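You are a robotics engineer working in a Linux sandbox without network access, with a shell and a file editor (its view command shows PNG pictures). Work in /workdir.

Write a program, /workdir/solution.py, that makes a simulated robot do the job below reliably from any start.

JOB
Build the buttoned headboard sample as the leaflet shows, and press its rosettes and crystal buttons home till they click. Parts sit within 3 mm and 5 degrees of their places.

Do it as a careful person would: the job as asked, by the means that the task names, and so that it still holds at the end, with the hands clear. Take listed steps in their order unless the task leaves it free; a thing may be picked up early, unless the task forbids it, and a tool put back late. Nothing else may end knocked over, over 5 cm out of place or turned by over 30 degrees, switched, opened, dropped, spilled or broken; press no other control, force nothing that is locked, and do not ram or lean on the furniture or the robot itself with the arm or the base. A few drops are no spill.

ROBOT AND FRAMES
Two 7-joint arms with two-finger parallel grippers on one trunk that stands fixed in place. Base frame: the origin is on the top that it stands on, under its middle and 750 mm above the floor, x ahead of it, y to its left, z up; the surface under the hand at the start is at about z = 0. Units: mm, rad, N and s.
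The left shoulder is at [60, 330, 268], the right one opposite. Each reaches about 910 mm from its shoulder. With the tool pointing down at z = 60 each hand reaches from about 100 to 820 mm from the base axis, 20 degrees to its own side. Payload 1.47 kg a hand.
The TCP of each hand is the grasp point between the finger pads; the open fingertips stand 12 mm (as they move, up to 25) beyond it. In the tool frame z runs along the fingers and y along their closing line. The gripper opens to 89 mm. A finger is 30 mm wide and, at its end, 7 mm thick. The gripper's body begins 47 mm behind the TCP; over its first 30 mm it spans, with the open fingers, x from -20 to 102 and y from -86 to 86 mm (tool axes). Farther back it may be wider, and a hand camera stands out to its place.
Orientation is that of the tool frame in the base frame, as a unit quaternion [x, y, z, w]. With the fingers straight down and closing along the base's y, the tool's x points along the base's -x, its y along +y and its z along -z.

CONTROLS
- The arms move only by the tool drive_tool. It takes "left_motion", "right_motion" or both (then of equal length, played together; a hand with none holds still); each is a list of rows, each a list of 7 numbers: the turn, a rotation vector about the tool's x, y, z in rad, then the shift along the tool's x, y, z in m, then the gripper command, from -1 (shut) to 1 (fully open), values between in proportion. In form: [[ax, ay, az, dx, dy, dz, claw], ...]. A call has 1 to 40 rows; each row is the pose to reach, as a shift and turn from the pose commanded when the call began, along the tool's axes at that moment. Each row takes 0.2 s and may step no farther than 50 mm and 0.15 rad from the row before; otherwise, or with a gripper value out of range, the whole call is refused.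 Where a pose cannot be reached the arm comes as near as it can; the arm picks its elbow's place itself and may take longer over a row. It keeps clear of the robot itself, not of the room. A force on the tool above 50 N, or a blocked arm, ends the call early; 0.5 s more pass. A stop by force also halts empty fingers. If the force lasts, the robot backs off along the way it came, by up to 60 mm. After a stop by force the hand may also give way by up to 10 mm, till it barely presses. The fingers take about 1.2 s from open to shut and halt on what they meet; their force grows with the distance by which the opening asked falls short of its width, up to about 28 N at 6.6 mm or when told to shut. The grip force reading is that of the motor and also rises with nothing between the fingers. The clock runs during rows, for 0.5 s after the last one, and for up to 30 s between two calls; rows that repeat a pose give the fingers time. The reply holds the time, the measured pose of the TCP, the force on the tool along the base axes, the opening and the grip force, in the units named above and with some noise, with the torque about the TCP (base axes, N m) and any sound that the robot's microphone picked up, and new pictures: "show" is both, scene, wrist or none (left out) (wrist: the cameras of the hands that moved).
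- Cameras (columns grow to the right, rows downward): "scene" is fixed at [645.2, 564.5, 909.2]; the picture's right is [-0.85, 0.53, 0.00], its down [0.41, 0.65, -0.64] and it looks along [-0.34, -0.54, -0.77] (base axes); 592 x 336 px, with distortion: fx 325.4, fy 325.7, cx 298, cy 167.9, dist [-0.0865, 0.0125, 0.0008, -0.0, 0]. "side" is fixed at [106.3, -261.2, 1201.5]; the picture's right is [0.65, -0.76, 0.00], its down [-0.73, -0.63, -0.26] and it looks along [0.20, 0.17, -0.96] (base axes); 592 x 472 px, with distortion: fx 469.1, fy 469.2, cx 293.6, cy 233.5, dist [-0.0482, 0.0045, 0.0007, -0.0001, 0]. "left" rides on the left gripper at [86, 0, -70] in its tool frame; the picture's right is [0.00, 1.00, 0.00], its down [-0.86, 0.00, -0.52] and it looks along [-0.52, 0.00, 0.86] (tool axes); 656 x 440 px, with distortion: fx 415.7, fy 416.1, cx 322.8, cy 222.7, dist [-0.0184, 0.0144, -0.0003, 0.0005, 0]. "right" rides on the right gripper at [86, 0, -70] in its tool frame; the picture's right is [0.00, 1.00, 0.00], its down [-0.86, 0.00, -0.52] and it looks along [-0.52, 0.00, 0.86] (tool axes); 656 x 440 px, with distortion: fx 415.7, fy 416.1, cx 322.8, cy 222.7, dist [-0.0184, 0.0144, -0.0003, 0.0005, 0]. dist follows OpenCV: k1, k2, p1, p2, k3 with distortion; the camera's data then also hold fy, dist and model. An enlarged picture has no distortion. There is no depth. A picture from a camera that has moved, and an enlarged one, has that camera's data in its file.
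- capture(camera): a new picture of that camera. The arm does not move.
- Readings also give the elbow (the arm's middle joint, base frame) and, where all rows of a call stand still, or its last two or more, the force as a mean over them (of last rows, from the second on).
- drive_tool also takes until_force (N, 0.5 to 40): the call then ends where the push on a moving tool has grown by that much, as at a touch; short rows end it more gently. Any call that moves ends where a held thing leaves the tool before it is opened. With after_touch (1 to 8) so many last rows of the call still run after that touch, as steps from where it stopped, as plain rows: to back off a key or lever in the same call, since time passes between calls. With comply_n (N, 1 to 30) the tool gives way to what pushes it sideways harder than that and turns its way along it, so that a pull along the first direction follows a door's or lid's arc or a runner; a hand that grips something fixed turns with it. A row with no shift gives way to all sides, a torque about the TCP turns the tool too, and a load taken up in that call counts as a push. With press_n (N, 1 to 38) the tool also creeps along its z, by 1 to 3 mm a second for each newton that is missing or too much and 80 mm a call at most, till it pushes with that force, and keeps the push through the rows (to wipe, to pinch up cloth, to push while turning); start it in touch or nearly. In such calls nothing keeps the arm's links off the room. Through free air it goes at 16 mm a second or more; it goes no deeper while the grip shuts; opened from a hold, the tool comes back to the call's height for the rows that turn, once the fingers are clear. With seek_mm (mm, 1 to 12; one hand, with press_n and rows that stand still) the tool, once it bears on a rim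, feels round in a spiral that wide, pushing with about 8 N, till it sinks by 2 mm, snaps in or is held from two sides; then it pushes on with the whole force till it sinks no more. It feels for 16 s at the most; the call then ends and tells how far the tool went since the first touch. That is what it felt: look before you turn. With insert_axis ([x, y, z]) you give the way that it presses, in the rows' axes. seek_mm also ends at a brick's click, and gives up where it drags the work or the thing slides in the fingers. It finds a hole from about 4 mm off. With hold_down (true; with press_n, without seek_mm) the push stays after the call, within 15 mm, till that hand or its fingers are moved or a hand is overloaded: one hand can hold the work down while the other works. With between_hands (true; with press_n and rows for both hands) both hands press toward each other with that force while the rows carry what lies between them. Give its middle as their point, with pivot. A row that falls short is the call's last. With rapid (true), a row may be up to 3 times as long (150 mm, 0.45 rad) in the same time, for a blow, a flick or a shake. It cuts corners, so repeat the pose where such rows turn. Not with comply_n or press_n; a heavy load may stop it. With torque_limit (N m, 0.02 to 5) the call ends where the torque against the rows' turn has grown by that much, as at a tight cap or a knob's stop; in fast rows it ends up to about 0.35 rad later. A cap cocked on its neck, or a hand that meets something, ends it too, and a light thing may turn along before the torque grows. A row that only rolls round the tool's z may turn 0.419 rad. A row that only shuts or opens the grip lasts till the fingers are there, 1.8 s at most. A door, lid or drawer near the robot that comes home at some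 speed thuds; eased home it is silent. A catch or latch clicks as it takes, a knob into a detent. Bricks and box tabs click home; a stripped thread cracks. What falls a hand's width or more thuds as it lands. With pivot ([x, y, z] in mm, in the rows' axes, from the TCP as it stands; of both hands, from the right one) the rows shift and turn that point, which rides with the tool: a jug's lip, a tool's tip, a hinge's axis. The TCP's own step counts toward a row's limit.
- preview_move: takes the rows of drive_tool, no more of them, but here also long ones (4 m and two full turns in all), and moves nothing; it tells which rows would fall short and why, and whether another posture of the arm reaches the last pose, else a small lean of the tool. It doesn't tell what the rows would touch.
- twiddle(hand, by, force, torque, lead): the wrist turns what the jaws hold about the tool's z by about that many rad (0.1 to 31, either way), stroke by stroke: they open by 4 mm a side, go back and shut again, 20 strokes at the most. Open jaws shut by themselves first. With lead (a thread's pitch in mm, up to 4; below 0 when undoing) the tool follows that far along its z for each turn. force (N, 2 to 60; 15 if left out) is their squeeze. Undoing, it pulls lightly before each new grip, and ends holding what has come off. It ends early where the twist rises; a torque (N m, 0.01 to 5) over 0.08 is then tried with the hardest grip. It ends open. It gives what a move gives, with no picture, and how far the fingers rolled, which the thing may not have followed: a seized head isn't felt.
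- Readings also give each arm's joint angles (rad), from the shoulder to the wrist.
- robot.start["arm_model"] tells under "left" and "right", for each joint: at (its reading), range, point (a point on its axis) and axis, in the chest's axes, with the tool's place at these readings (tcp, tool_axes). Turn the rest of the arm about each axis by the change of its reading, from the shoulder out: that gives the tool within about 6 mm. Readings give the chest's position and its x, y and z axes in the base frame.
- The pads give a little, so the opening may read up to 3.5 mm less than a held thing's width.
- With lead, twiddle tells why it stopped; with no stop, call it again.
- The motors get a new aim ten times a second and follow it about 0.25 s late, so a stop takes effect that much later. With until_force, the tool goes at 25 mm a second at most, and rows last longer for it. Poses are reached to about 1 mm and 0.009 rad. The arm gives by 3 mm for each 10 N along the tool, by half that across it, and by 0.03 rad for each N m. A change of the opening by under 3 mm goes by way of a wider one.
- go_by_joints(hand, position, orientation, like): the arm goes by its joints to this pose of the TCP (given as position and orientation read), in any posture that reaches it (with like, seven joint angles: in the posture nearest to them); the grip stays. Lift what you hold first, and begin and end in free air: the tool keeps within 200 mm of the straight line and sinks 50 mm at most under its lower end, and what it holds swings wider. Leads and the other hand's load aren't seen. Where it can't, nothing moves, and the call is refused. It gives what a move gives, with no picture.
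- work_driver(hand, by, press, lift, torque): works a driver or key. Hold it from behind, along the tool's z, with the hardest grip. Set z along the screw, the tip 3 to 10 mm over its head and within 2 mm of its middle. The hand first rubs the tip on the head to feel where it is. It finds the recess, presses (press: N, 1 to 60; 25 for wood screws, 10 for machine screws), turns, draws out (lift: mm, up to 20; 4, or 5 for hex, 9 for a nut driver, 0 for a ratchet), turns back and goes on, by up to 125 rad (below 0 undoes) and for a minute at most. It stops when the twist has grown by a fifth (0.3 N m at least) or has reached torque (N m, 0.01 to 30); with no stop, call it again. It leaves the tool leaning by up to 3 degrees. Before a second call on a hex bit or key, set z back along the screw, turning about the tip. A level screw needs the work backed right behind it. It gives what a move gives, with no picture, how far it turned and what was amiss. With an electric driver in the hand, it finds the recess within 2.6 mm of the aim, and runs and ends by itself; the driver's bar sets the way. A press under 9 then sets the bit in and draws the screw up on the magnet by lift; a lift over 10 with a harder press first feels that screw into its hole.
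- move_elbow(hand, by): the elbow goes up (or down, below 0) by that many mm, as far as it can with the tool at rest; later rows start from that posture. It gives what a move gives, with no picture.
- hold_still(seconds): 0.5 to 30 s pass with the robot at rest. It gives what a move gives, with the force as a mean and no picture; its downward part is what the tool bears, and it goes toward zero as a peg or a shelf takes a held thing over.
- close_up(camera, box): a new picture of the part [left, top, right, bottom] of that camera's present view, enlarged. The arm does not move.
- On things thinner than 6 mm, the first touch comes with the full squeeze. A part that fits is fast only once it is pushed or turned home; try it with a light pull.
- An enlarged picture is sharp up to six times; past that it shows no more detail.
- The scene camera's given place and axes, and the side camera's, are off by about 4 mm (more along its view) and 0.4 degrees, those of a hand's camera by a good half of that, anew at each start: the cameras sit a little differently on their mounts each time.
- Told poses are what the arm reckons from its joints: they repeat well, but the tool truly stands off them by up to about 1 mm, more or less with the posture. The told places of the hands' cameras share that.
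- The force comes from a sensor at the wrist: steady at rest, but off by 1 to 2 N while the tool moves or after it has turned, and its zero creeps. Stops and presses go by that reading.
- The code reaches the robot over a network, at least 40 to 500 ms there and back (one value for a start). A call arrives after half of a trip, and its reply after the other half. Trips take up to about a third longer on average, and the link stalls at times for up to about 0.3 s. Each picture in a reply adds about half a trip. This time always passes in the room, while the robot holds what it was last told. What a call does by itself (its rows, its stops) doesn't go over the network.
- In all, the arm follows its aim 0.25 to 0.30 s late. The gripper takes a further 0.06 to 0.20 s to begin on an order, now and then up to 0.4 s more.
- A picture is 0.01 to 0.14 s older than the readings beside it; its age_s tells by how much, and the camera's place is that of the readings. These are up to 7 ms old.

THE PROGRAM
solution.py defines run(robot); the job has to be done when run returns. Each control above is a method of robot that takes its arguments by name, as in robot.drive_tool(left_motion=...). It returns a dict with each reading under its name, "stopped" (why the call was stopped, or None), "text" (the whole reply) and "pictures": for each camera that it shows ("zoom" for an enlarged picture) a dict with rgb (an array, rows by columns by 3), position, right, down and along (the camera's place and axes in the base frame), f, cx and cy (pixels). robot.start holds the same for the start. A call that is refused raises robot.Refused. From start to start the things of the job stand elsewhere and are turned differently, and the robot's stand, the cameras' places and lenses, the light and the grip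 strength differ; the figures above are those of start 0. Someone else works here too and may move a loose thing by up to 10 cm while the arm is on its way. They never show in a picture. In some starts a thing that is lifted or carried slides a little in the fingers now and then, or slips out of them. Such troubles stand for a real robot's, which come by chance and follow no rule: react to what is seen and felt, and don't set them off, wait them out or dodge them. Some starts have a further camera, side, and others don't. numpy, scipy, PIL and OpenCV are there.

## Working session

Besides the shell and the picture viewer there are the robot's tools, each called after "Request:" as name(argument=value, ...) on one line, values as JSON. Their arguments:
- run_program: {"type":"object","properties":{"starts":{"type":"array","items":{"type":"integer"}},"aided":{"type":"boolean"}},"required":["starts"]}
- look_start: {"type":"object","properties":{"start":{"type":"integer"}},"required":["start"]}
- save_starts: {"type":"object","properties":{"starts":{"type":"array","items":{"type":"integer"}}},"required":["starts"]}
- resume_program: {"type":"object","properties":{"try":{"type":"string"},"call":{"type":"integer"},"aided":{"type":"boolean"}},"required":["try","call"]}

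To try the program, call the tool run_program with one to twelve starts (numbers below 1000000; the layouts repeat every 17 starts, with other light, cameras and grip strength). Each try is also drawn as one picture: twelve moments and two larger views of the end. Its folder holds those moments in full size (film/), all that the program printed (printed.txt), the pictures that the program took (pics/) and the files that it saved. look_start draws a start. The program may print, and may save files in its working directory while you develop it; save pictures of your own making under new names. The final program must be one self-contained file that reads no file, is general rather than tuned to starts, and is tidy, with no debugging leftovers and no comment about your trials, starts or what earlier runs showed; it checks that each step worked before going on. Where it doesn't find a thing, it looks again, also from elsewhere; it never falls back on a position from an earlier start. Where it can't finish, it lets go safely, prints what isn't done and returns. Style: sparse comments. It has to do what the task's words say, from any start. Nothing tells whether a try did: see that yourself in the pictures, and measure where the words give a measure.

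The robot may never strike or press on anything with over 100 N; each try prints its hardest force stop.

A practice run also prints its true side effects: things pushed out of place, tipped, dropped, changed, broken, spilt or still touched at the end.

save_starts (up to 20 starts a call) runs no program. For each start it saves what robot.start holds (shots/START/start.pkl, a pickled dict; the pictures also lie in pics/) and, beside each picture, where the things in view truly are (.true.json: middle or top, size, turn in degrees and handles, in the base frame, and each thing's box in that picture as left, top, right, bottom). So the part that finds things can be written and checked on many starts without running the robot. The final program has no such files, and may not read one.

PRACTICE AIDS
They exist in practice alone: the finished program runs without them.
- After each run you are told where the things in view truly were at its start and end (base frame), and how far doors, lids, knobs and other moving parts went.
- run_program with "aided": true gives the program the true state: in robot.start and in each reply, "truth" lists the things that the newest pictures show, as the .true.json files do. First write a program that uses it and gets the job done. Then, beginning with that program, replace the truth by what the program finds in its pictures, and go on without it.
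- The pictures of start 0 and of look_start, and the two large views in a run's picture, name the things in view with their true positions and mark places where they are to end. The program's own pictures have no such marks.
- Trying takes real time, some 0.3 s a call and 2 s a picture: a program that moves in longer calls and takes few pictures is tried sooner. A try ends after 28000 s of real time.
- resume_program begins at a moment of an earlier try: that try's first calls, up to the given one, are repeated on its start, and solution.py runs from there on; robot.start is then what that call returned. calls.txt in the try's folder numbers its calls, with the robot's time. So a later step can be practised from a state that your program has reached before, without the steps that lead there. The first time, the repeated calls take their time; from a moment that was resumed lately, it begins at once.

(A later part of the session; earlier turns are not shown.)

```bash
cd /workdir; cat dev/src/j_job.py
```

```text
# ---------------------------------------------------------------- the job

SURFACE = {'stile': BOARD_TOP, 'rail': BOARD_TOP, 'rosette': FRAME_TOP, 'pink pad': FRAME_TOP, 'teal pad': PAD_TOP - 1,
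           'button': PAD_TOP}
ENTRY = {'stile': 29, 'rail': 20, 'rosette': 11, 'pink pad': 18, 'teal pad': 23, 'button': 33}
ALONG = [(x * 2.5, 0) for x in (1, -1, 2, -2, 3, -3)]
AROUND = [(2, 0), (-2, 0), (0, 2), (0, -2), (4, 0), (-4, 0)]


class Job:
    def __init__(self, robot):
        self.hands = [Hand(robot, 'left'), Hand(robot, 'right')]
        self.board = self.holder = self.leaflet = None
        self.loose, self.seated, self.barred = [], {}, []

    # ------------------------------------------------------------ what is where

    @property
    def room(self):
        """What stands round the work, with the walls behind the leaflet and beside the table."""
        back = self.leaflet.T[0, 3] + 190 if self.leaflet else 680
        side = min(-700, self.board.T[1, 3] - 850) if self.board else -700
        walls = [Part('wall', flat(back, 0)), Part('wall', flat(0, side, 0, -PI / 2))]
        return ROBOT + walls + [part for part in (self.leaflet, self.holder) if part]

    @property
    def work(self):
        """The board with all that is on it."""
        if not self.board:
            return []
        dowels = [Part('dowel', self.board.T @ flat(x, y)) for x, y in DOWELS]
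        return [self.board] + dowels + [Part(part.kind, self.board.T @ part.T) for part in self.seated.values()]

    @property
    def missing(self):
        kinds = [seat.kind for seat in SEATS if seat not in self.seated]
        for part in self.loose + [hand.load for hand in self.hands if hand.load]:
            kinds.remove(part.kind)
        return kinds

    def things(self, without=None):
        return [part for part in self.room + self.work + self.loose if part is not without and part.kind != 'wall']

    def obstacles(self, without=None):
        return Obstacles([part for part in self.room + self.work + self.loose if part is not without])

    def travel(self, hand, T, posture):
        """Brings the hand to T, with the other one out of the way."""
        for other in self.hands:
            if other is not hand:
                self.park(other)
        if not hand.travel(self.obstacles(), T, posture):
            raise Setback('no free way')

    def park(self, hand):
        if not hand.parked:
            self.rise(hand)
            T = hand.station(60, 320, 130, 330)
            hand.parked = hand.travel(self.obstacles(), T, hand.arm.best_posture(T)[0])

    def rise(self, hand):
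        if hand.T[2, 3] < TRAVEL_HEIGHT - 10 or COLUMNS.hand_gap(hand.T, 44) < 10:
            hand.move(*way_out(hand.T)[1:], until_force=15)

    # ------------------------------------------------------------ looking round

    def survey(self, low, high, skip=()):
        """Pictures that together show the table between the corners, from two sides where they can."""
        spots = lattice(zip((*low, 25), (*high, 25)), 20)
        reach = np.min([np.linalg.norm(spots[:, :2] - hand.arm.shoulder[:2], axis=1) for hand in self.hands], 0)
        spots = spots[(reach < 790) & (reach > 75)]
        obstacles, stops, shows = self.obstacles(), [], []
        for hand in self.hands:
            for _, T, posture in hand.lookouts:
                if obstacles.hand_gap(T, 0) > 15 and not any(np.allclose(T, view.tool, atol=5) for view in skip):
                    stops.append((hand, T, posture))
                    shows.append(in_sight(T @ MOUNT, spots))
        shows, chosen = np.array(shows, float), []
        for turn in range(60):
            count = shows[chosen].sum(0)
            gain = shows @ np.select([count == 0, count == 1, count == 2], [1.0, 0.3, 0.05], 0)
            if gain.max() > min(18, len(spots) / 12):
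                chosen.append(gain.argmax())
            elif chosen and turn < 40:
                chosen.pop(0)
        views = []
        for hand, T, posture in (stops[i] for i in sorted(chosen)):
            try:
                hand.open_to(2)
                self.travel(hand, T, posture)
                views.append(hand.look())
            except Setback:
                continue
        trace('survey', len(views))  #dbg
        return views

    def calibrate(self, hand):
        """Finds how the hand's camera truly sits, from three looks at the board's holes."""
        options = []
        for yaw, back in product(np.arange(12) * PI / 6, (30, 80, 130)):
            T = pose((*self.board.T[:2, 3] - back * np.array([np.cos(yaw), np.sin(yaw)]), 190), downward(yaw))
            posture, strain = hand.arm.best_posture(T)
            if strain < 1 and self.obstacles().hand_gap(T, 0) > 25:
                options.append((yaw, back, T, posture))
        marks = np.array([(x, y, BOARD_TOP) for x, y in SOCKETS + DOWELS])
        views, seen, yaws = [], [], []
        while options and len(seen) < 3:
            options.sort(key=lambda o: min([abs(wrap(o[0] - yaw)) for yaw in yaws], default=0) - o[1] / 500)
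            yaw, _, T, posture = options.pop()
            try:
                self.travel(hand, T, posture)
            except Setback:
                continue
            view = hand.look()
            board = Part('board', fit([view], [self.board], (9, 9, 0, 0, 0, 0.04))[0] @ self.board.T)
            D, share, _ = fit([view], [board], (3, 3, 5, 0.01, 0.01, 0.01))
            views.append(view)
            if share > 0.55:
                uv = view.pix(apply(D @ board.T, marks))
                shown = sample(view.clear, uv)[:, 0] > 0.99
                seen.append((view, marks[shown], uv[shown]))
                yaws.append(yaw)
        if len(seen) < 2:
            raise Setback("the board can't be made out from near")

        def errors(x):
            hand.offset[:] = twist(x[:6])
            T = self.board.T @ flat(x[6], x[7], 0, x[8])
            return np.concatenate([(view.pix(apply(T, P)) - uv).ravel() for view, P, uv in seen] + [x[:3] / 10, x[3:6] / 0.02])

        x = least_squares(errors, np.zeros(9), x_scale=[1, 1, 1, 0.003, 0.003, 0.003, 1, 1, 0.01]).x
        hand.offset[:] = twist(x[:6])
        trace('calibrated', hand.name, x[:3], x[3:6] * 1000, np.sqrt((errors(x) ** 2).mean()))  #dbg
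        self.board.T = self.board.T @ flat(x[6], x[7], 0, x[8])
        return views

    def table(self):
        if not self.board:
            return (-40, -720), (800, 900)
        return (-40, self.board.T[1, 3] - 640), (self.leaflet.T[0, 3] + 190, self.board.T[1, 3] + 640)

    def take_stock(self, views, low, high):
        """Adds the missing parts that the pictures show."""
        for family in (('pink pad', 'teal pad'), ('stile', 'rail'), ('rosette',), ('button',)):
            wanted = [kind for kind in self.missing if kind in family]
            for part in find(views, wanted, self.things(), low, high) if wanted else ():
                if part.score > 0.3 and part.kind in self.missing:
                    self.loose.append(part)
                (0.24 < part.score < 0.45 or len(self.seated)) and trace('  found', part.kind, part.middle, round(part.score, 2), round(part.lean, 2), part in self.loose)  #dbg

    def first_look(self):
        views = []
        for _ in range(2):
            views += self.survey((200, -300), (620, 480), views)
            boards = find(views, ['board'], ROBOT, (0, -700), (800, 900))
            if boards and boards[0].score > 0.35:
                break
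        else:
            raise Setback("the board isn't to be seen")
        self.board = boards[0]
        self.leaflet = find_leaflet(views, self.board)
        for hand in self.hands[::-1]:
            views += self.calibrate(hand)
        views += self.survey(*self.table())
        self.holder = next((part for part in find(views, ['holder'], self.things(), *self.table()) if part.score > 0.3), None)
        trace('board', self.board.T[:3, 3], yaw_of(self.board.T), 'leaflet', self.leaflet.T[:3, 3], 'holder', self.holder and self.holder.middle)  #dbg
        self.take_stock(views, *self.table())
        return views

    def look_again(self, near=None):
        """Forgets where the loose parts near a point were, and finds them anew; failing that, all over the table."""
        areas = [self.table()] * 2 if near is None else [(near[:2] - 230, near[:2] + 230), self.table()]
        views = []
        for low, high in areas:
            low, high = np.maximum(low, self.table()[0]), np.minimum(high, self.table()[1])
            views += self.survey(low, high, views)
            self.loose = [part for part in self.loose if (part.middle[:2] < low + 30).any() or (part.middle[:2] > high - 30).any()]
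            self.take_stock(views, low, high)
            if not self.missing:
                return

    # ------------------------------------------------------------ taking a part

    def choose(self, kind):
        """Shares the seats out among the loose parts by reach, and plans for the pair that is easiest now."""
        parts = [part for part in self.loose if part.kind == kind]
        seats = [seat for seat in SEATS if seat.kind == kind and seat not in self.seated]
        efforts = np.array([[min(hand.effort(part.middle) + hand.effort(place) for hand in self.hands)
                             + np.linalg.norm(part.middle - place) / 1000
                             for place in (apply(self.board.T, seat.middle) for seat in seats)] for part in parts])
        shared = sorted(zip(*linear_sum_assignment(efforts)), key=lambda pair: efforts[pair])
        plans = []
        for i, j in shared + [(i, efforts[i].argmin()) for i, j in shared if j != efforts[i].argmin()]:
            plan = self.plan(parts[i], seats[j])
            if plan:
                plans.append((plan.cost + 3 * ((i, j) not in shared), plan, seats[j]))
                if plan.cost < 1.5:
                    break
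        return min(plans, key=lambda option: option[0], default=(0, None, None))[1:]

    def plan(self, part, seat):
        for hand in self.hands:
            hand.reluctance = 0.3 * hand.parked
        around = Obstacles(self.room + [other for other in self.loose if other is not part])
        return best_plan(self.hands, part, self.obstacles(part), around, seat_goals(self.board, seat), self.barred)

    def locate(self, view, part, lengthwise=True):
        """Fits a loose part to a near picture."""
        span = (6, 6, 5, 0, 0, 0) if part.kind == 'button' else (7 * lengthwise, 7, 0, 0, 0, 0 if part.kind in ROUND else 0.05)
        D, share, count = fit([view], [part], span, self.things(part), pose(part.middle, part.T[:3, :3]))
        seen = Part(part.kind, D @ part.T)
        alike = resemblance(view, view.clear, seen, 0.2)
        trace('locate', part.kind, seen.middle, 'moved', seen.middle - part.middle, 'share %.2f alike %.2f n %d' % (share, alike, count))  #dbg
        if share < 0.4 or alike < 0.3:
            raise Setback(f"the {part.kind} isn't where it was", part.middle)
        part.T = seen.T

    def over_end(self, hand, part, T):
        """The pose T, moved along a bar till the camera looks straight down on its end; None where there is no room."""
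        along = part.T[:3, 0] * np.sign(part.T[:3, 0] @ T[:3, 0])
        end, obstacles = part.middle + along * part.shape.size[0] / 2, self.obstacles()
        for shift in range(0, 150, 10):
            U = pose(shift * along) @ T
            if obstacles.hand_gap(U, round(hand.opening)) < 5:
                return None
            _, down, ahead = apply(inv(U @ MOUNT), end)
            if down > -0.45 * ahead:
                return U if hand.reaches(U) else None

    def pick(self, plan):
        hand, part = plan.hand, plan.part

        def way():
            return way_out(part.T @ inv(plan.grip))

        def approach(*poses, step=5.0):
            if hand.move(*poses, step=step, until_force=5):
                raise Setback(f'the hand met something on its way to the {part.kind}', part.middle)

        trace('pick', hand.name, part.kind, part.middle, 'cost %.1f' % plan.cost, 'tilt %.2f' % np.arccos(min(1, -way()[0][2, 2])), plan.opening, plan.pick_posture)  #dbg
        self.barred.append((hand, way()[0]))
        self.travel(hand, way()[3], plan.pick_posture)
        hand.open_to(plan.opening)
        self.locate(hand.look(), part)
        if not hand.reaches(*way()[2::-1]):
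            raise Setback(f"the arm can't get down to the {part.kind}")
        over_end = self.over_end(hand, part, way()[2]) if part.kind in BARS else None
        if over_end is not None:
            approach(over_end)
            self.locate(hand.look(), part)
        approach(*way()[2:0:-1])
        self.locate(hand.look(), part, part.kind not in BARS)
        hand.settle(way()[1], 1.0)
        approach(way()[0], step=2.5)
        grip = inv(hand.T) @ part.T
        trace('at grasp', (inv(way()[0]) @ hand.T)[:3, 3])  #dbg
        hand.open_to(0)
        if abs(hand.opening - part.shape.size[1] + 1) > 3:
            hand.open_to(plan.opening)
            raise Setback(f'the fingers missed the {part.kind}', part.middle)
        self.loose.remove(part)
        hand.sounds.clear()
        hand.load = Part(part.kind, centred(part.kind, grip))
        if hand.move(way()[1], step=5, until_force=12) or hand.move(*way()[2:], until_force=12):
            raise Setback(f'the {part.kind} caught on something')
        self.barred.pop()

    def check_grip(self, hand, view):
        """Finds how far the load has slid down or swung between the fingers."""
        held = Part(hand.load.kind, view.tool @ hand.load.T)
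        across = view.tool[:3, 1]
        frame = pose(held.middle, square_up([np.cross(across, (0, 0, 1)), across, (0, 0, 1)]))
        span = {'button': (0, 1, 4, 0.08, 0.12, 0), 'rosette': (0, 1, 5, 0, 0.1, 0)}.get(held.kind, (5 * (held.kind not in BARS), 1.5, 5, 0.02, 0.1, 0.015))
        D, share, count = fit([view], [held], span, frame=frame)
        grip = inv(view.tool) @ D @ held.T
        trace('in hand', held.kind, Part(held.kind, grip).middle - hand.load.middle, 'turn', Rotation.from_matrix(grip[:3, :3] @ hand.load.T[:3, :3].T).as_rotvec() * 1000, 'share %.2f n %d' % (share, count))  #dbg
        if share > 0.4:
            hand.load.T = grip
        return share > 0.4

    # ------------------------------------------------------------ seating a part

    def track(self, view, hiding=()):
        """The board's pose as this picture has it, or None."""
        work, frame = self.work, pose(view.tool[:3, 3] * (1, 1, 0))
        D, share, count = fit([view], work, (4, 4, 2, 0.008, 0.008, 0.015), work + self.loose + list(hiding), frame)
        T = D @ self.board.T
        trace('track', T[:3, 3] - self.board.T[:3, 3], turn_between(self.board.T, T) * 1000, 'share %.2f n %d' % (share, count))  #dbg
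        if share > 0.55:
            self.board.T = flat(*T[:2, 3], 0, yaw_of(T))
            return T

    def find_board(self, hand):
        """Finds the work anew from high above, after it has been moved."""
        self.rise(hand)
        views = []
        stops = [stop for stop in hand.lookouts if self.obstacles().hand_gap(stop[1], 0) > 15]
        spots = apply(self.board.T, lattice(((-200, 200), (-230, 230), (20, 20)), 30))
        for _, T, posture in sorted(stops, key=lambda stop: -in_sight(stop[1] @ MOUNT, spots).sum())[:6]:
            if len(views) < 2 and hand.travel(self.obstacles(), T, posture):
                views.append(hand.look())
        work, guesses = self.work[:1] + self.work[5:13], []
        for view, x, y, turn in product(views[:1], range(-90, 91, 45), range(-90, 91, 45), (-0.25, 0, 0.25)):
            T = self.board.T @ flat(x, y, 0, turn)
            parts = [Part(part.kind, T @ inv(self.board.T) @ part.T) for part in work]
            D, share, _ = fit([view], parts, (24, 24, 0, 0, 0, 0.13), parts)
            guesses.append(Part('board', D @ T, share))
        for guess in sorted(guesses, key=lambda guess: -guess.score)[:4]:
            parts = [Part(part.kind, guess.T @ inv(self.board.T) @ part.T) for part in self.work]
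            D, share, _ = fit(views, parts, (6, 6, 0, 0, 0, 0.03), parts)
            trace('board again', (D @ guess.T)[:3, 3], 'share %.2f %.2f' % (guess.score, share))  #dbg
            if share > 0.5:
                self.board.T = D @ guess.T
                return
        raise Setback("the board isn't to be found")

    def carry(self, hand, goals, around, height):
        """Brings the load this high over the easiest of the goals; gives that goal and a picture."""
        _, goal, posture = put_choice(hand.arm, hand.joints, around, hand.load.kind, hand.load.T, goals(hand, hand.load.T))
        if goal is None:
            raise Setback(f"the {hand.load.kind} can't be put there as it is held")
        self.travel(hand, way_out(goal @ inv(hand.load.T))[3], posture)
        if hand.move(raised(goal @ inv(hand.load.T), height), until_force=8, step=5):
            raise Setback(f'the {hand.load.kind} met something on its way')
        view = hand.look()
        self.check_grip(hand, view)
        return goal, view

    def put(self, hand, seat):
        kind = seat.kind
        for _ in range(3):
            goal, view = self.carry(hand, seat_goals(self.board, seat), Obstacles(self.room + self.loose), ENTRY[kind] + 40)
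            local = inv(self.board.T) @ goal
            board = self.track(view, [Part(kind, view.tool @ hand.load.T)])
            if board is not None:
                break
            self.find_board(hand)
        else:
            raise Setback("the board can't be made out from near")
        outward = board[:2, :2] @ np.sign(seat.T[:2, 3])
        if not self.insert(hand, kind, board @ local @ inv(hand.load.T), outward):
            raise Setback(f"the {kind} won't go in")
        self.release(hand)
        part = self.inspect(hand, seat, local)
        if kind in ROUND:
            self.press(hand, seat, part)
        self.seated[seat] = part
        self.rise(hand)

    def release(self, hand):
        width, hand.load = hand.load.shape.size[1], None
        hand.open_to(width + 10)
        hand.move(raised(hand.T, 20), step=5)
        hand.move(raised(hand.T, 60))

    def insert(self, hand, kind, T, outward):
        """Lowers the load toward the tool pose T, giving way to chamfers and trying beside where it lands on a flat."""
        fingers = apply(T, finger_points(round(hand.opening)))[:, 2].min()
        release = max(SURFACE[kind] + 1 - fingers, 2.5 if kind in ROUND else -1)
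        pokes = [T[:2, :2] @ poke for poke in (ALONG if kind in BARS else AROUND)]
        shift, nudges, height = 0.4 * outward * (kind == 'rail'), 0, ENTRY[kind] + 3
        hand.move(raised(T, ENTRY[kind] + 6), step=10, until_force=8)
        while True:
            hand.settle(raised(flat(*shift) @ T, height + 2))
            touched = hand.move(raised(flat(*shift) @ T, release), step=1.2, until_force=4)
            height, shift = hand.T[2, 3] - T[2, 3], hand.T[:2, 3] - T[:2, 3]
            trace('insert', kind, 'off', shift, 'height %.1f release %.1f' % (height, release), touched)  #dbg
            if not touched or height < release + 2.5:
                return True
            push, nudges = hand.feel(), nudges + 1
            trace('   push', push, hand.torque)  #dbg
            inside = height < ENTRY[kind] - 4.5
            if nudges <= 2 + inside and np.linalg.norm(push[:2]) > max(0.6, 0.25 * push[2]):
                shift += (0.6 if inside else 1.0) * push[:2] / np.linalg.norm(push[:2])
            elif nudges <= 3 and inside and kind == 'rail':
                shift += 0.6 * outward
            elif inside and kind in BARS:
                return True
            elif pokes:
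                shift, nudges = pokes.pop(0), 0
            else:
                return False

    def inspect(self, hand, seat, local):
        """Looks how the part sits on the board; gives it in the board's axes."""
        view = hand.look()
        board = self.track(view, [Part(seat.kind, self.board.T @ local)])
        board = self.board.T if board is None else board
        part = Part(seat.kind, board @ local)
        D, share, count = fit([view], [part], (3, 3, 3, 0.03, 0.03, 0 if seat.kind in ROUND else 0.02), self.work)
        off = inv(board) @ D @ part.T
        trace('inspect', seat.kind, off[:3, 3] - local[:3, 3], turn_between(local, off) * 1000, 'share %.2f n %d' % (share, count), hand.sounds)  #dbg
        return Part(seat.kind, local if seat.kind in ROUND else flat(*off[:2, 3], local[2, 3], yaw_of(off)))

    def press(self, hand, seat, part):
        top = apply(self.board.T @ part.T, (0, 0, part.shape.size[2] + fingertip(0)))
        T = pose(top, downward(yaw_of(hand.T) + PI))
        hand.open_to(0)
        hand.move(raised(T, 18))
        rest = hand.force
        hand.move(raised(T, -3), step=1, until_force=10)
        trace('press', 'height %.1f' % (hand.T[2, 3] - T[2, 3]), hand.force - rest, hand.sounds)  #dbg
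        hand.move(raised(hand.T, 10), step=5)

    def fill(self, kind):
        """Seats one more part of this kind; tells whether it did."""
        place = None
        for _ in range(6):
            try:
                if place is not None or not any(part.kind == kind for part in self.loose):
                    self.look_again(place)
                    if not any(part.kind == kind for part in self.loose):
                        return False
                plan, seat = self.choose(kind)
                if not plan:
                    return False
                self.pick(plan)
                self.put(plan.hand, seat)
                return True
            except Setback as setback:
                print(f'{kind}: {setback}')
                trace('SETBACK')  #dbg
                place = setback.place
                for hand in self.hands:
                    if hand.load:
                        return False
                    self.rise(hand)
        return False


def run(robot):
    job = Job(robot)
    job.first_look()
    for seat in SEATS:
        if not job.fill(seat.kind):
            print('not done:', seat.kind)
            break
    for hand in job.hands:
        job.park(hand)
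```

```bash
cd /workdir; cat dev/src/a_geometry.py dev/src/b_parts.py dev/src/c_hand_shape.py dev/src/d_view.py dev/src/e_fit.py
```

```text
"""Builds the buttoned headboard sample: stiles, rails, rosettes, pads and crystal buttons, in the leaflet's order."""
from dataclasses import dataclass
from functools import cached_property, lru_cache
from itertools import product

import cv2
import numpy as np
from scipy.ndimage import gaussian_filter1d, maximum_filter1d
from scipy.optimize import least_squares, linear_sum_assignment
from scipy.spatial.transform import Rotation

PI = np.pi


# ---------------------------------------------------------------- poses

def rz(a):
    c, s, o = np.cos(a), np.sin(a), np.zeros(np.shape(a))
    return np.stack([c, -s, o, s, c, o, o, o, o + 1], -1).reshape(np.shape(a) + (3, 3))


def ry(a):
    c, s, o = np.cos(a), np.sin(a), np.zeros(np.shape(a))
    return np.stack([c, o, s, o, o + 1, o, -s, o, c], -1).reshape(np.shape(a) + (3, 3))


def wrap(a):
    return (a + PI) % (2 * PI) - PI


def pose(p=(0, 0, 0), R=np.eye(3)):
    T = np.eye(4)
    T[:3, :3], T[:3, 3] = R, p
    return T


def flat(x, y, z=0.0, yaw=0.0):
    return pose((x, y, z), rz(yaw))


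def twist(d):
    return pose(d[:3], Rotation.from_rotvec(d[3:]).as_matrix())


def square_up(axes):
    u, _, vt = np.linalg.svd(np.array(axes, float).T)
    return u @ vt


def inv(T):
    return pose(-T[:3, :3].T @ T[:3, 3], T[:3, :3].T)


def apply(T, P):
    return np.asarray(P, float) @ T[:3, :3].T + T[:3, 3]


def raised(T, by):
    return pose((0, 0, by)) @ T


def yaw_of(T):
    return np.arctan2(T[1, 0], T[0, 0])


def turn_between(A, B):
    return Rotation.from_matrix(A[:3, :3].T @ B[:3, :3]).as_rotvec()


def apart(A, B):
    return np.linalg.norm(A[:2, 3] - B[:2, 3])


def downward(yaw, tilt=0.0):
    """Tool axes with the fingers down; a positive tilt lowers the camera."""
    return rz(yaw) @ ry(-tilt) @ np.diag([-1.0, 1.0, -1.0])


def box(xs, ys, zs):
    return np.array(list(product(xs, ys, zs)), float)


def lattice(spans, step):
    return box(*[np.linspace(a, b, int(np.ceil(abs(b - a) / step)) + 1) for a, b in spans])


def slab(length, width, *zs):
    return box((-length / 2, length / 2), (-width / 2, width / 2), zs)


def ring(r, z, x=0.0, y=0.0, n=24):
    a = np.arange(n) * 2 * PI / n
    return np.stack([x + r * np.cos(a), y + r * np.sin(a), np.full(n, float(z))], 1)


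def turned(*profile, x=0.0, y=0.0):
    return np.vstack([ring(r, z, x, y) for r, z in profile])


# ---------------------------------------------------------------- the parts

@dataclass
class Shape:
    """A thing in its own axes (origin under its middle, x along it): convex solids, and rims (x, y, z, radius)."""
    solids: tuple = ()
    rims: tuple = ()

    @cached_property
    def points(self):
        return np.vstack(self.solids)

    @cached_property
    def size(self):
        return np.ptp(self.points, axis=0)

    @cached_property
    def bounds(self):
        """For each solid its box's middle, half size and the radius of its upright edges."""
        halves = [np.ptp(solid, axis=0) / 2 for solid in self.solids]
        return [(solid.min(0) + half, half, half[0] * (len(solid) >= 48)) for solid, half in zip(self.solids, halves)]

    @cached_property
    def cloud(self):
        cuts = [lattice(zip(middle - half, middle + half), 12) for middle, half, radius in self.bounds if not radius]
        return np.vstack(cuts or [self.points[::2]])


BOARD_TOP, FRAME_TOP, DOWEL_TOP, PAD_TOP, PAD_DIMPLE, BUTTON_HEAD = 18.0, 36.0, 47.0, 43.0, 18.3, 40.25
DOWELS = list(product((-99.0, 99.0), (-129.0, 129.0)))
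SOCKETS = list(product((38.0, -38.0), (-84.75, -28.25, 28.25, 84.75)))
PAD = Shape((np.vstack([slab(164, 56, 0, 14), slab(163, 52, 18.5), slab(157, 44, 22.5), slab(146, 32, 25)]),),
            ((-38, 0, PAD_DIMPLE, 4.65), (38, 0, PAD_DIMPLE, 4.65)))
SHAPES = {
    'board': Shape((slab(230, 290, 1, BOARD_TOP),), tuple((x, y, BOARD_TOP, 3.5) for x, y in SOCKETS)),
    'dowel': Shape((turned((4, BOARD_TOP), (4, DOWEL_TOP - 3), (2.5, DOWEL_TOP)),)),
    'stile': Shape((slab(230, 32, 0, 9), slab(166, 32, 9, 18)), ((-99, 0, 9, 5), (99, 0, 9, 5))),
    'rail': Shape((slab(290, 32, 9, 18), slab(226, 32, 0, 9)), ((-129, 0, 18, 5), (129, 0, 18, 5))),
    'rosette': Shape((turned((14, 0), (14, 12.5), (13.6, 14), (11, 14.8), (2, 18)),),
                     ((0, 0, 14, 13.6), (0, 0, 14.8, 11), (0, 0, 13.6, 9))),
    'pink pad': PAD,
    'teal pad': PAD,
    'button': Shape((turned((7.5, 31), (15, 37), (15, 43.5), (10, 47.5), (4, 49)), turned((3, 0), (3, 31))),
                    ((0, 0, 43.5, 15), (0, 0, 43.5, 13.8))),
    'holder': Shape((slab(350, 40, 1, 26.5),), tuple((44 * i - 154, 0, 26.5, 4) for i in range(8))),
    'leaflet': Shape((box((0, 3), (-210, 210), (0, 310)),)),
    'arm base': Shape((turned((66, 0), (66, 330)), box((-125, -40), (-16, 16), (20, 60)))),
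    'mast foot': Shape((turned((46, 0), (46, 102)), box((-130, 71), (-26, 26), (102, 122)))),
    'mast': Shape((turned((24, 0), (24, 700)),)),
    'wall': Shape((box((0, 300), (-2000, 2000), (-100, 1500)),)),
}
BARS, ROUND = ('stile', 'rail'), ('rosette', 'button')


@dataclass(eq=False)
class Part:
    kind: str
    T: np.ndarray
    score: float = 0.0

    @property
    def shape(self):
        return SHAPES[self.kind]

    @property
    def middle(self):
        return apply(self.T, (0, 0, BUTTON_HEAD if self.kind == 'button' else self.shape.size[2] / 2))

    @property
    def lean(self):
        return np.arccos(np.clip(self.T[2, 2], -1, 1))


# Where each part belongs in the board's axes, in the leaflet's order.
SEATS = ([Part('stile', flat(0, y, BOARD_TOP)) for y in (129, -129)]
         + [Part('rail', flat(x, 0, BOARD_TOP, PI / 2)) for x in (99, -99)]
         + [Part('rosette', flat(x, y, FRAME_TOP)) for x, y in DOWELS]
         + [Part('pink pad', flat(0, y, BOARD_TOP)) for y in (84.75, -84.75)]
         + [Part('teal pad', flat(0, y, BOARD_TOP)) for y in (28.25, -28.25)]
         + [Part('button', flat(x, y, 6)) for x, y in SOCKETS])
ROBOT = [Part('arm base', flat(60, 330)), Part('arm base', flat(60, -330)), Part('mast foot', flat(0, 0)),
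         Part('mast', pose((0, 0, 120), ry(-0.33)))]


# ---------------------------------------------------------------- the hand's shape, and room for it

MOUNT = pose((85.7, 0, -70.26), square_up([(0, 1, 0), (-0.856, 0, -0.517), (-0.517, 0, 0.856)]))
FULL_OPENING, FINGER_HALF = 89.0, 15.5


def fingertip(opening):
    """How far the fingertips stand beyond the TCP; they swing on links 55 mm long."""
    return np.sqrt(55.0 ** 2 - (opening / 2 - 9.0) ** 2) - 30.0


def finger_blocks(opening, layers=((FINGER_HALF, 7.5, 0, 50), (9, 15, 9, 55))):
    tip = fingertip(opening)
    return [((-half, half), (side * opening / 2, side * (opening / 2 + thick)), (tip - top, tip - low))
            for side in (-1, 1) for half, thick, low, top in layers]


@lru_cache(None)
def finger_points(opening):
    return np.vstack([lattice(block, 8) for block in finger_blocks(opening)])


@lru_cache(None)
def body_points(opening):
    blocks = finger_blocks(opening, ((17, 26, 46, 70),)) + [
        ((-20, 20), (-60, 60), (-77, -47)), ((-36, 36), (-52, 52), (-150, -77)), ((62, 103), (-23, 23), (-100, -59))]
    return np.vstack([lattice(block, 24) for block in blocks] + [turned((45, -130), (58, -170), (58, -230), (58, -290))[::2]])


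class Obstacles:
    def __init__(self, parts):
        solids = [(inv(part.T @ pose(middle)), half, radius) for part in parts for middle, half, radius in part.shape.bounds]
        self.into, self.half, self.radius = (np.array(column) for column in zip(*solids))

    def distances(self, points, which):
        into, radius = self.into[which], self.radius[which, None]
        out = np.abs(points @ into[:, :3, :3].transpose(0, 2, 1) + into[:, None, :3, 3]) - self.half[which, None]
        x, y, z = out[..., 0] + radius, out[..., 1] + radius, out[..., 2]
        side = np.hypot(np.maximum(x, 0), np.maximum(y, 0)) + np.minimum(np.maximum(x, y), 0) - radius
        return np.hypot(np.maximum(side, 0), np.maximum(z, 0)) + np.minimum(np.maximum(side, z), 0)

    def gap(self, points):
        """How near the points come to any obstacle; 40 mm counts as far."""
        middle = points.mean(0)
        near = self.distances(middle[None], slice(None))[:, 0] < np.linalg.norm(points - middle, axis=1).max() + 40
        return self.distances(points, near).min(initial=40.0)

    def hand_gap(self, T, opening):
        """Room for the hand at T; its body needs more of it than the fingers do."""
        body = apply(T, body_points(opening))
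        return min(self.gap(apply(T, finger_points(opening))), self.gap(body) - 3, body[:, 2].min() - 8)


COLUMNS = Obstacles(ROBOT)


# ---------------------------------------------------------------- pictures

class View:
    """A hand camera's picture. `offset` (how the camera truly sits on its mount) is shared with the hand."""

    def __init__(self, picture, offset, opening):
        self.rgb, self.offset, self.opening = picture['rgb'], offset, opening
        self.told = pose(picture['position'], square_up([picture[k] for k in ('right', 'down', 'along')]))
        self.tool = self.told @ inv(MOUNT)
        self.f = np.array([picture['f'], picture.get('fy', picture['f'])])
        self.centre = np.array([picture['cx'], picture['cy']])
        self.lens = picture.get('dist', np.zeros(5))
        self.layers = {}

    @property
    def T(self):
        return self.told @ self.offset

    def pix(self, X):
        d = apply(inv(self.T), X)
        depth = np.maximum(d[..., 2], 5.0)
        x, y = d[..., 0] / depth, d[..., 1] / depth
        k1, k2, p1, p2, k3 = self.lens
        r = np.minimum(x * x + y * y, 1.5)
        gain = 1 + r * (k1 + r * (k2 + r * k3))
        x1, y1 = np.clip(x, -1.2, 1.2), np.clip(y, -1.2, 1.2)
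        bent = np.stack([x * gain + 2 * p1 * x1 * y1 + p2 * (r + 2 * x1 * x1),
                         y * gain + p1 * (r + 2 * y1 * y1) + 2 * p2 * x1 * y1], -1)
        return bent * self.f + self.centre

    def hull(self, X):
        return cv2.convexHull(np.clip(self.pix(X), -20000, 20000).astype(np.float32))[:, 0]

    @cached_property
    def clear(self):
        """Where the picture shows the room and not the fingers."""
        mask = np.ones(self.rgb.shape[:2], np.float32)
        for block in finger_blocks(self.opening):
            cv2.fillConvexPoly(mask, np.round(self.hull(apply(self.tool, box(*block)))).astype(np.int32), 0)
        return cv2.erode(mask, np.ones((7, 7)), borderValue=0)

    @cached_property
    def tones(self):
        """Per pixel: log brightness, and how much redder and yellower it is than the grey table."""
        r, g, b = np.log(cv2.GaussianBlur(self.rgb.astype(np.float32), (0, 0), 0.7) + 8).transpose(2, 0, 1)
        tint = cv2.GaussianBlur(np.dstack([r - g, g - b]), (0, 0), 1) - np.float32([0.035, 0.08])
        grey = (np.abs(tint) < (0.06, 0.09)).all(2) & (g > 4.2) & (r < 5.5)
        if grey.mean() > 0.05:
            tint -= np.median(tint[grey], axis=0)
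        return (r + g + b) / 3, tint

    @cached_property
    def slopes(self):
        fine, level = (cv2.GaussianBlur(self.rgb.astype(np.float32), (0, 0), blur) + 8 for blur in (0.6, 5))
        mix = np.float32([[1 / 3, 1 / 3, 1 / 3], [2, -2, 0], [0, 2, -2]])
        return [cv2.transform(cv2.Sobel(fine, cv2.CV_32F, dx, 1 - dx) / (8 * level), mix) for dx in (1, 0)]


def sample(image, uv):
    uv = np.asarray(uv, np.float32)
    if not len(uv):
        return np.zeros((0, 1) + image.shape[2:])
    return cv2.remap(image, uv if uv.ndim == 3 else uv[:, None], None, cv2.INTER_LINEAR)


# ---------------------------------------------------------------- fitting outlines to pictures

def within(hull, uv, margin):
    side = np.roll(hull, -1, 0) - hull
    outward = side[:, ::-1] * (1, -1) / (np.linalg.norm(side, axis=1, keepdims=True) + 1e-9)
    return (uv @ outward.T - (hull * outward).sum(1)).max(1) < margin


def outline(view, part, others=()):
    """Points on the part's visible silhouette and rims, and the picture's normals there."""
    solids = [apply(part.T, solid) for solid in part.shape.solids]
    points, tangents = [], []
    for solid in solids:
        uv = view.pix(solid).astype(np.float32)
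        a = cv2.convexHull(uv, returnPoints=False)[:, 0]
        b = np.roll(a, -1)
        way = np.r_[0, np.cumsum(np.linalg.norm(uv[b] - uv[a], axis=1).clip(1e-3, 900))]
        at = np.interp(np.arange(1, way[-1], np.clip(way[-1] / 160, 2, 7)), way, np.arange(len(way)))
        i = at.astype(int)
        along = solid[b[i]] - solid[a[i]]
        P = solid[a[i]] + (at - i)[:, None] * along
        shown = np.ones(len(P), bool)
        for other in solids:
            if other is not solid:
                shown &= ~within(view.hull(other), view.pix(P), -0.3)
        points.append(P[shown])
        tangents.append(along[shown])
    if part.T[:3, 2] @ (view.T[:3, 3] - part.middle) > 0:
        for x, y, z, r in part.shape.rims:
            spokes = ring(1, 0, n=24 if r < 8 else 48)
            for solid, own in zip(solids, part.shape.solids):
                if own[:, 2].min() >= z:
                    spokes = spokes[~within(view.hull(solid), view.pix(apply(part.T, (x, y, z) + r * spokes)), 2)]
            points.append(apply(part.T, (x, y, z) + r * spokes))
            tangents.append(spokes @ (part.T[:3, :3] @ rz(PI / 2)).T)
    P, along = np.vstack(points + [np.zeros((0, 3))]), np.vstack(tangents + [np.zeros((0, 3))])
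    uv = view.pix(P)
    shown = sample(view.clear, uv)[:, 0] > 0.99
    for other in others:
        if other is not part and apart(other.T, part.T) < 60 + (other.shape.size.max() + part.shape.size.max()) / 2:
            for solid in other.shape.solids:
                solid = apply(other.T, solid)
                shown &= ~((P[:, 2] < solid[:, 2].max() - 1) & within(view.hull(solid), uv, 2))
    along = view.pix(P + along / np.linalg.norm(along, axis=1, keepdims=True) * 0.1) - uv
    return P[shown], (along[:, ::-1] * (1, -1) / (np.linalg.norm(along, axis=1, keepdims=True) + 1e-9))[shown]


def edge_strength(view, uv, normals, offsets):
    """How strongly the picture changes along each normal, at so many pixels from uv."""
    at = uv[:, None] + offsets[..., None] * normals[:, None]
    gx, gy = (sample(slope, at) for slope in view.slopes)
    across = ((gx * normals[:, None, :1] + gy * normals[:, None, 1:]) ** 2).sum(2)
    return across ** 1.5 / ((gx * gx + gy * gy).sum(2) + 1e-9)


def read_edges(views, parts, others, frame, span, reach):
    """For outline points: pixels moved by each freedom of `frame`, and the edge profile across the outline."""
    rates, profiles = [np.zeros((0, len(np.flatnonzero(span))))], [np.zeros((0, len(reach)))]
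    for view, part in product(views, parts):
        P, normals = outline(view, part, others)
        if len(P):
            uv = view.pix(P)
            nudges = [frame @ twist(0.01 * step) @ inv(frame) for step in np.diag(span) if step.any()]
            rates.append(np.stack([((view.pix(apply(D, P)) - uv) * normals).sum(1) * 100 for D in nudges], 1))
            profiles.append(edge_strength(view, uv, normals, np.tile(reach, (len(P), 1))))
    return np.vstack(rates), np.vstack(profiles)


def search_edges(rates, profiles):
    """The move, in units of the span, that lays most of the outline on edges."""
    rng, middle = np.random.default_rng(0), profiles.shape[1] // 2
    votes = profiles / (profiles + 0.03)
    best = np.zeros(rates.shape[1])
    spread = np.sqrt((rates ** 2).sum(1).mean())
    for scale in (1.0, 0.4, 0.15):
        field = gaussian_filter1d(votes, max(0.6, 0.09 * scale * spread), axis=1, mode='constant')
        moves = best + scale * rng.uniform(-1, 1, (1200, len(best))) * np.linspace(0, 1, 1200)[:, None] ** 0.15
        at = np.clip(np.rint(rates @ moves.T).astype(int) + middle, 0, 2 * middle)
        best = moves[(np.take_along_axis(field, at, 1).mean(0) - 0.01 * (moves ** 2).mean(1)).argmax()]
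    return best


def fit(views, parts, span, others=(), frame=None, search=True):
    """Moves the parts as one onto the pictures' edges, by about `span` (shift and turn in `frame`) at the most.

    Returns the move, the share of the outline that then lies on edges, and the number of outline points in view.
    """
    frame = pose(parts[0].middle) if frame is None else frame
    span, moved, share, count = np.array(span, float), np.zeros(6), 0.0, 0
    near = np.arange(-2.5, 2.6, 0.5)
    for stage in range(0 if search else 1, 4):
        D = frame @ twist(moved) @ inv(frame)
        shifted = {part: Part(part.kind, D @ part.T) for part in parts}
        rates, profiles = read_edges(views, shifted.values(), [shifted.get(p, p) for p in others], D @ frame, span,
                                     near if stage else np.arange(-48.0, 49))
        count = len(rates)
        if count < 20:
            return np.eye(4), 0.0, count
        if stage == 0:
            step = search_edges(rates[::1 + count // 700], profiles[::1 + count // 700])
        else:
            peak = (profiles * np.exp(-near ** 2 / 18))[:, 1:-1].argmax(1) + 1
            a, b, c = (profiles[np.arange(count), peak + k] for k in (-1, 0, 1))
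            gap = near[peak] + 0.25 * np.clip((c - a) / np.maximum(2 * b - a - c, 1e-6), -1, 1)
            trust = b ** 2 / (b ** 2 + 0.02 ** 2) * ((b >= a) & (b >= c))
            step = np.zeros(rates.shape[1])
            for _ in range(6):
                weight = trust / (1 + ((gap - rates @ step) / 0.7) ** 2)
                step = np.linalg.solve(rates.T @ (rates * weight[:, None]) + 4 * np.eye(len(step)),
                                       rates.T @ (weight * gap) - 4 * moved[span > 0] / span[span > 0])
            share = np.mean(trust / (1 + ((gap - rates @ step) / 1.5) ** 4))
        moved[span > 0] += step * span[span > 0]
    return frame @ twist(moved) @ inv(frame), share, count
```

```bash
cd /workdir; cat dev/src/f_find.py dev/src/g_arm.py
```

```text
# ---------------------------------------------------------------- finding things

CELL = 3.0
WALNUT, BEECH = ((0.075, -0.005), (0.36, 0.26)), ((0.14, 0.17), (0.36, 0.45))
TINTS = {'teal pad': ((-0.3, -0.05), (-0.75, -0.1)), 'pink pad': ((0.17, -0.08), (0.5, -0.12)), 'stile': WALNUT, 'rail': WALNUT,
         'rosette': BEECH, 'holder': BEECH, 'board': ((0.08, 0.2), (0.24, 0.42))}


def ramp(x, low, high):
    return np.clip((x - low) / (high - low), 0, 1)


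def likeness(view, kind):
    """Per pixel, how much it looks like that kind: by its tint (from glared to deep), or for a crystal by its facets."""
    if kind not in view.layers:
        light, tint = view.tones
        colour = np.linalg.norm(tint, axis=2)
        if kind == 'button':
            facets = np.sqrt(np.abs(cv2.cornerMinEigenVal(light, 9)))
            layer = ramp(facets, 0.012, 0.045) * ramp(cv2.blur(colour, (5, 5)), 0.3, 0.15)
        else:
            pale, deep = np.float32(TINTS[kind])
            depth = np.clip((tint - pale) @ (deep - pale) / ((deep - pale) ** 2).sum(), 0, 1)
            off = np.linalg.norm(tint - pale - depth[..., None] * (deep - pale), axis=2)
            layer = ramp(off / (0.03 + 0.25 * colour), 1.3, 0.8)
        view.layers[kind] = np.float32(layer)
    return view.layers[kind]


def unexplained(view, known):
    """Where the picture shows neither the fingers nor a thing already found."""
    mask = view.clear.copy()
    for part in known:
        for solid in part.shape.solids:
            solid = apply(part.T, solid)
            if apply(inv(view.T), solid)[:, 2].max() > 50:
                cv2.fillConvexPoly(mask, np.round(view.hull(solid)).astype(np.int32), 0)
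    return mask


def plan_view(views, masks, kind, grid, heights):
    """How well the pictures agree that something of this kind fills the column between the heights, cell by cell."""
    total, weight = np.zeros(grid.shape[:2]), np.full(grid.shape[:2], 0.02)
    for view, mask in zip(views, masks):
        away = np.linalg.norm(grid - view.T[:3, 3], axis=2)
        at = [view.pix(grid + (0, 0, z)) for z in heights]
        w = np.min([sample(mask, uv) for uv in at], 0) * (away < 700) * (300 / np.maximum(away, 200)) ** 2
        total += w * np.min([sample(likeness(view, kind), uv) for uv in at], 0)
        weight += w
    return np.float32(total / weight)


def template(kind, yaw):
    """Weights that favour the part's footprint and penalise the band around it."""
    length, width = SHAPES[kind].size[:2]
    n = int(np.hypot(length, width) / 2 / CELL) + 6
    x, y = np.mgrid[-n:n + 1, -n:n + 1] * CELL
    if kind in ROUND:
        r = np.hypot(x, y) - length / 2
        zones = (r < -4, (r > 5) & (r < 13))
    else:
        u, v = np.abs(x * np.cos(yaw) + y * np.sin(yaw)) - length / 2, np.abs(y * np.cos(yaw) - x * np.sin(yaw)) - width / 2
        zones = ((u < -2) & (v < -2), (u < 0) * v * (v > 0) * (v < 13), (v < 0) * u * (u > 0) * (u < 17))
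    return np.float32(zones[0] / zones[0].sum() - sum(zone / zone.sum() for zone in zones[1:]) * 0.7 / (len(zones) - 1))


def peaks(score, least, most):
    tops = np.argwhere((score >= cv2.dilate(score, np.ones((9, 9)))) & (score > least))
    return sorted(map(tuple, tops), key=lambda at: -score[at])[:most]


def best_views(views, masks, part, most=3):
    """The pictures that show most of the part, from near and from above, each with its mask."""
    points = apply(part.T, face(part.kind))
    rays = [view.T[:3, 3] - part.middle for view in views]
    worth = [max(0, sample(mask, view.pix(points)).mean() - 0.4) ** 2 * ray[2] / (ray @ ray)
             for view, mask, ray in zip(views, masks, rays)]
    return [(views[i], masks[i]) for i in np.argsort(worth)[::-1][:most] if worth[i] > max(worth) / 5 > 0]


@lru_cache(None)
def face(kind):
    length, width, height = SHAPES[kind].size
    if kind in ROUND:
        return turned((3, height - 3), (8, height - 4))
    return box(np.linspace(-0.48, 0.48, 25) * length, np.linspace(-0.3, 0.3, 4) * width, (0.6 * height,))


def resemblance(view, mask, part, least=0.6):
    """How far the part's face looks as it should, and stops where it should."""
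    def alike(points, least):
        uv = view.pix(apply(part.T, points))
        shown = sample(mask, uv)
        return (shown * sample(likeness(view, part.kind), uv)).sum() / max(shown.sum(), least * len(uv))

    length, _, height = part.shape.size
    ends = [box(end * (length / 2 + np.arange(22, 41, 6)), (-8, 0, 8), (height / 2,)) for end in (-1, 1)]
    return alike(face(part.kind), least) ** 2 * (1 - 0.5 * max(alike(end, 1) for end in ends) * (part.kind not in ROUND))


def confirm(views, masks, guess, known):
    """Fits a guess to each good picture in turn; gives the best fit, scored by the best two."""
    span = (7, 7, 0, 0, 0, 0 if guess.kind in ROUND else 0.05)
    fits = []
    for view, mask in best_views(views, masks, guess):
        D, share, _ = fit([view], [guess], span, known)
        part = Part(guess.kind, D @ guess.T)
        part.score = share * resemblance(view, mask, part)
        fits.append(part)
    if not fits:
        return Part(guess.kind, guess.T)
    best = max(fits, key=lambda part: part.score - 0.08 * fits.index(part))
    scores = sorted(part.score for part in fits)[-2:]
    return Part(guess.kind, best.T, guess.score * (np.mean(scores) + scores[-1]) / 2 * (0.85 if len(fits) == 1 else 1))


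def find(views, wanted, known, low, high):
    """The wanted things (kinds, with repeats) that lie between the corners `low` and `high`, apart from those known."""
    x, y = np.mgrid[low[0]:high[0]:CELL, low[1]:high[1]:CELL]
    grid = np.dstack([x, y, 0 * x])
    hiding = [part for part in known if 'button' not in wanted or part.kind == 'button' or part.shape.size[2] > 50]
    masks = [unexplained(view, hiding) for view in views]
    guesses = []
    for kind in set(wanted):
        top = SHAPES[kind].size[2]
        if kind == 'button':
            cases = [(z, 0, plan_view(views, masks, kind, grid, (z + 45,)) * (0.95 if z else 1)) for z in (-26, 0, 6)]
        else:
            seen = plan_view(views, masks, kind, grid, (0.2 * top, 0.9 * top))
            cases = [(0, yaw, seen) for yaw in np.radians(np.arange(-90, 90, 180 if kind in ROUND else 3))]
        scores = np.array([cv2.filter2D(seen, -1, template(kind, yaw), borderType=cv2.BORDER_CONSTANT) for _, yaw, seen in cases])
        for at in peaks(scores.max(0), 0.3, 2 * len(wanted) + 6):
            z, yaw, _ = cases[scores[:, at[0], at[1]].argmax()]
            guesses.append(Part(kind, flat(x[at], y[at], z, yaw), scores[:, at[0], at[1]].max()))
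    found, wanted = [], list(wanted)
    rated = [(confirm(views, masks, guess, known), guess, 0) for guess in guesses]
    while rated:
        rated.sort(key=lambda entry: entry[0].score)
        part, guess, rated_at = rated.pop()
        if part.score < 0.1 or part.kind not in wanted:
            continue
        if rated_at < len(found):
            rated.append((confirm(views, masks, guess, known + found), guess, len(found)))
        else:
            found.append(part)
            masks = [mask * unexplained(view, [part]) for view, mask in zip(views, masks)]
    return found


def find_leaflet(views, board):
    """The leaflet leans on its stand behind the board."""
    guesses = []
    for x, y in product((145, 170), (-45, 0, 45)):
        leaflet = Part('leaflet', pose(board.T[:3, 3] + (x, y, 0), ry(PI / 6)))
        facing = [view for view in views if apply(inv(view.T), leaflet.T[:3, 3])[2] > 100]
        D, share, _ = fit(facing, [leaflet], (14, 25, 0, 0, 0, 0.09), frame=pose(leaflet.T[:3, 3]))
        guesses.append(Part('leaflet', D @ leaflet.T, share))
    best = max(guesses, key=lambda leaflet: leaflet.score)
    return best if best.score > 0.4 else Part('leaflet', pose(board.T[:3, 3] + (145, 0, 0), ry(PI / 6)))


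def in_sight(camera, spots):
    """Which spots a hand's camera would see well from this pose, past its fingers and the robot's columns."""
    d = apply(inv(camera), spots)
    u, v = np.abs(d[:, 0]) / np.maximum(d[:, 2], 1), d[:, 1] / np.maximum(d[:, 2], 1)
    shown = (u < 0.7) & (np.abs(v) < 0.46) & ((u > 0.2) | (v < 0.06)) & (np.linalg.norm(d, axis=1) < 580)
    rays = spots[:, :2] - camera[:2, 3]
    for column in ROBOT[:3]:
        to = column.T[:2, 3] - camera[:2, 3]
        nearest = np.clip(rays @ to / (rays ** 2).sum(1), 0, 1)[:, None] * rays
        shown &= np.linalg.norm(nearest - to, axis=1) > 68
    return shown


# ---------------------------------------------------------------- arms

UPPER_ARM, FOREARM, WRIST = np.array([52.5, 0, 293.0]), np.array([-77.5, 0, 342.5]), np.array([-76.0, 0, 246.8])
FLANGE = np.diag([-1.0, -1.0, 1.0])


class Arm:
    """Kinematics of one arm, and the choice among the postures that reach a pose."""

    def __init__(self, model, chest):
        self.shoulder = np.array(model['point'][0]) + np.round(chest)
        self.low, self.high = np.array(model['range']).T
        up = np.sign(model['axis'][0][2])
        self.sign = np.array([up, 1, up, 1, up, 1, up])

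    def joints_at(self, q):
        """Elbow, wrist and the tool's axes and place for joint angles q."""
        q = (q * self.sign).T
        upper = rz(q[0]) @ ry(q[1]) @ rz(q[2])
        fore = upper @ ry(q[3])
        hand = fore @ rz(q[4]) @ ry(q[5])
        elbow = self.shoulder + upper @ UPPER_ARM
        wrist = elbow + fore @ FOREARM
        return elbow, wrist, hand @ rz(q[6]) @ FLANGE, wrist + hand @ WRIST

    def postures(self, T):
        q7 = np.radians(np.arange(-171, 172, 3.0))
        hand = T[:3, :3] @ FLANGE @ rz(-q7)
        wrist = T[:3, 3] - self.shoulder - hand @ WRIST
        a, b = np.linalg.norm(UPPER_ARM), np.linalg.norm(FOREARM)
        bend = ((wrist ** 2).sum(1) - a * a - b * b) / (2 * a * b)
        q4 = np.arccos(np.clip(bend, -1, 1)) + np.arctan2(*UPPER_ARM[::2]) - np.arctan2(*FOREARM[::2])
        in_fore = ry(-q4) @ UPPER_ARM + FOREARM
        in_hand = np.einsum('nji,nj->ni', hand, wrist)
        ok = np.tile((np.abs(bend) < 0.985) & (np.abs(in_hand[:, 1]) < np.abs(in_fore[:, 0])), 2)
        if not ok.any():
            return np.zeros((0, 7))
        q5 = np.arcsin(np.clip(-in_hand[:, 1] / in_fore[:, 0], -1, 1))
        q5 = np.r_[q5, wrap(PI - q5)][ok]
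        q4, q7, hand, in_fore, in_hand = (np.concatenate([v, v])[ok] for v in (q4, q7, hand, in_fore, in_hand))
        q6 = wrap(np.arctan2(np.cos(q5) * in_fore[:, 0], in_fore[:, 2]) - np.arctan2(in_hand[:, 0], in_hand[:, 2]))
        upper = hand @ ry(-q6) @ rz(-q5) @ ry(-q4)
        k = np.where(upper[:, 2, 0] < 0, 1.0, -1.0)
        q1, q3 = np.arctan2(k * upper[:, 1, 2], k * upper[:, 0, 2]), np.arctan2(k * upper[:, 2, 1], -k * upper[:, 2, 0])
        q = np.stack([q1, k * np.arccos(np.clip(upper[:, 2, 2], -1, 1)), q3, q4, q5, q6, q7], 1) * self.sign
        return q[((q > self.low + 0.05) & (q < self.high - 0.05)).all(1)]

    def strain(self, q):
        elbow, wrist, _, _ = self.joints_at(q)
        e, w = (elbow - self.shoulder).T, (wrist - self.shoulder).T
        sideways = (e[0] * w[1] - e[1] * w[0]) / np.maximum(np.hypot(w[0], w[1]), 1)
        near_end = np.maximum(0, 0.35 - np.minimum(q - self.low, self.high - q))
        return ((sideways / 130) ** 2 + 15 * (near_end ** 2).sum(1) + 0.15 * q[:, 2] ** 2 + 0.8 * (np.abs(q[:, 4]) > 1.5)
                + 20 * np.maximum(0, 0.95 - q[:, 3]) ** 2 + 20 * np.maximum(0, 0.3 - np.abs(q[:, 5])) ** 2
                + np.maximum(0, 100 - e[2]) / 20 + 3 * np.maximum(0, -0.8 - q[:, 1]))

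    def best_posture(self, T, then=None, like=None):
        """The easiest posture at T and its strain; from it the tool can go straight to `then`, and the wrist lies as in `like`."""
        first = self.postures(T) if np.linalg.norm(T[:3, 3] - self.shoulder) < 900 else np.zeros((0, 7))
        if like is not None:
            first = first[(np.abs(first[:, 4] - like[4]) < 1.4) & (first[:, 5] * like[5] > 0)]
        last = self.postures(then) if then is not None and len(first) else first
        if not len(last):
            return None, np.inf
        steps = np.linalg.norm(first[:, None] - last[None], axis=2)
        strain = (self.strain(first) + self.strain(last)[steps.argmin(1)]) / 2 + 8 * np.maximum(0, steps.min(1) - 0.9)
        return first[strain.argmin()], strain.min()
```

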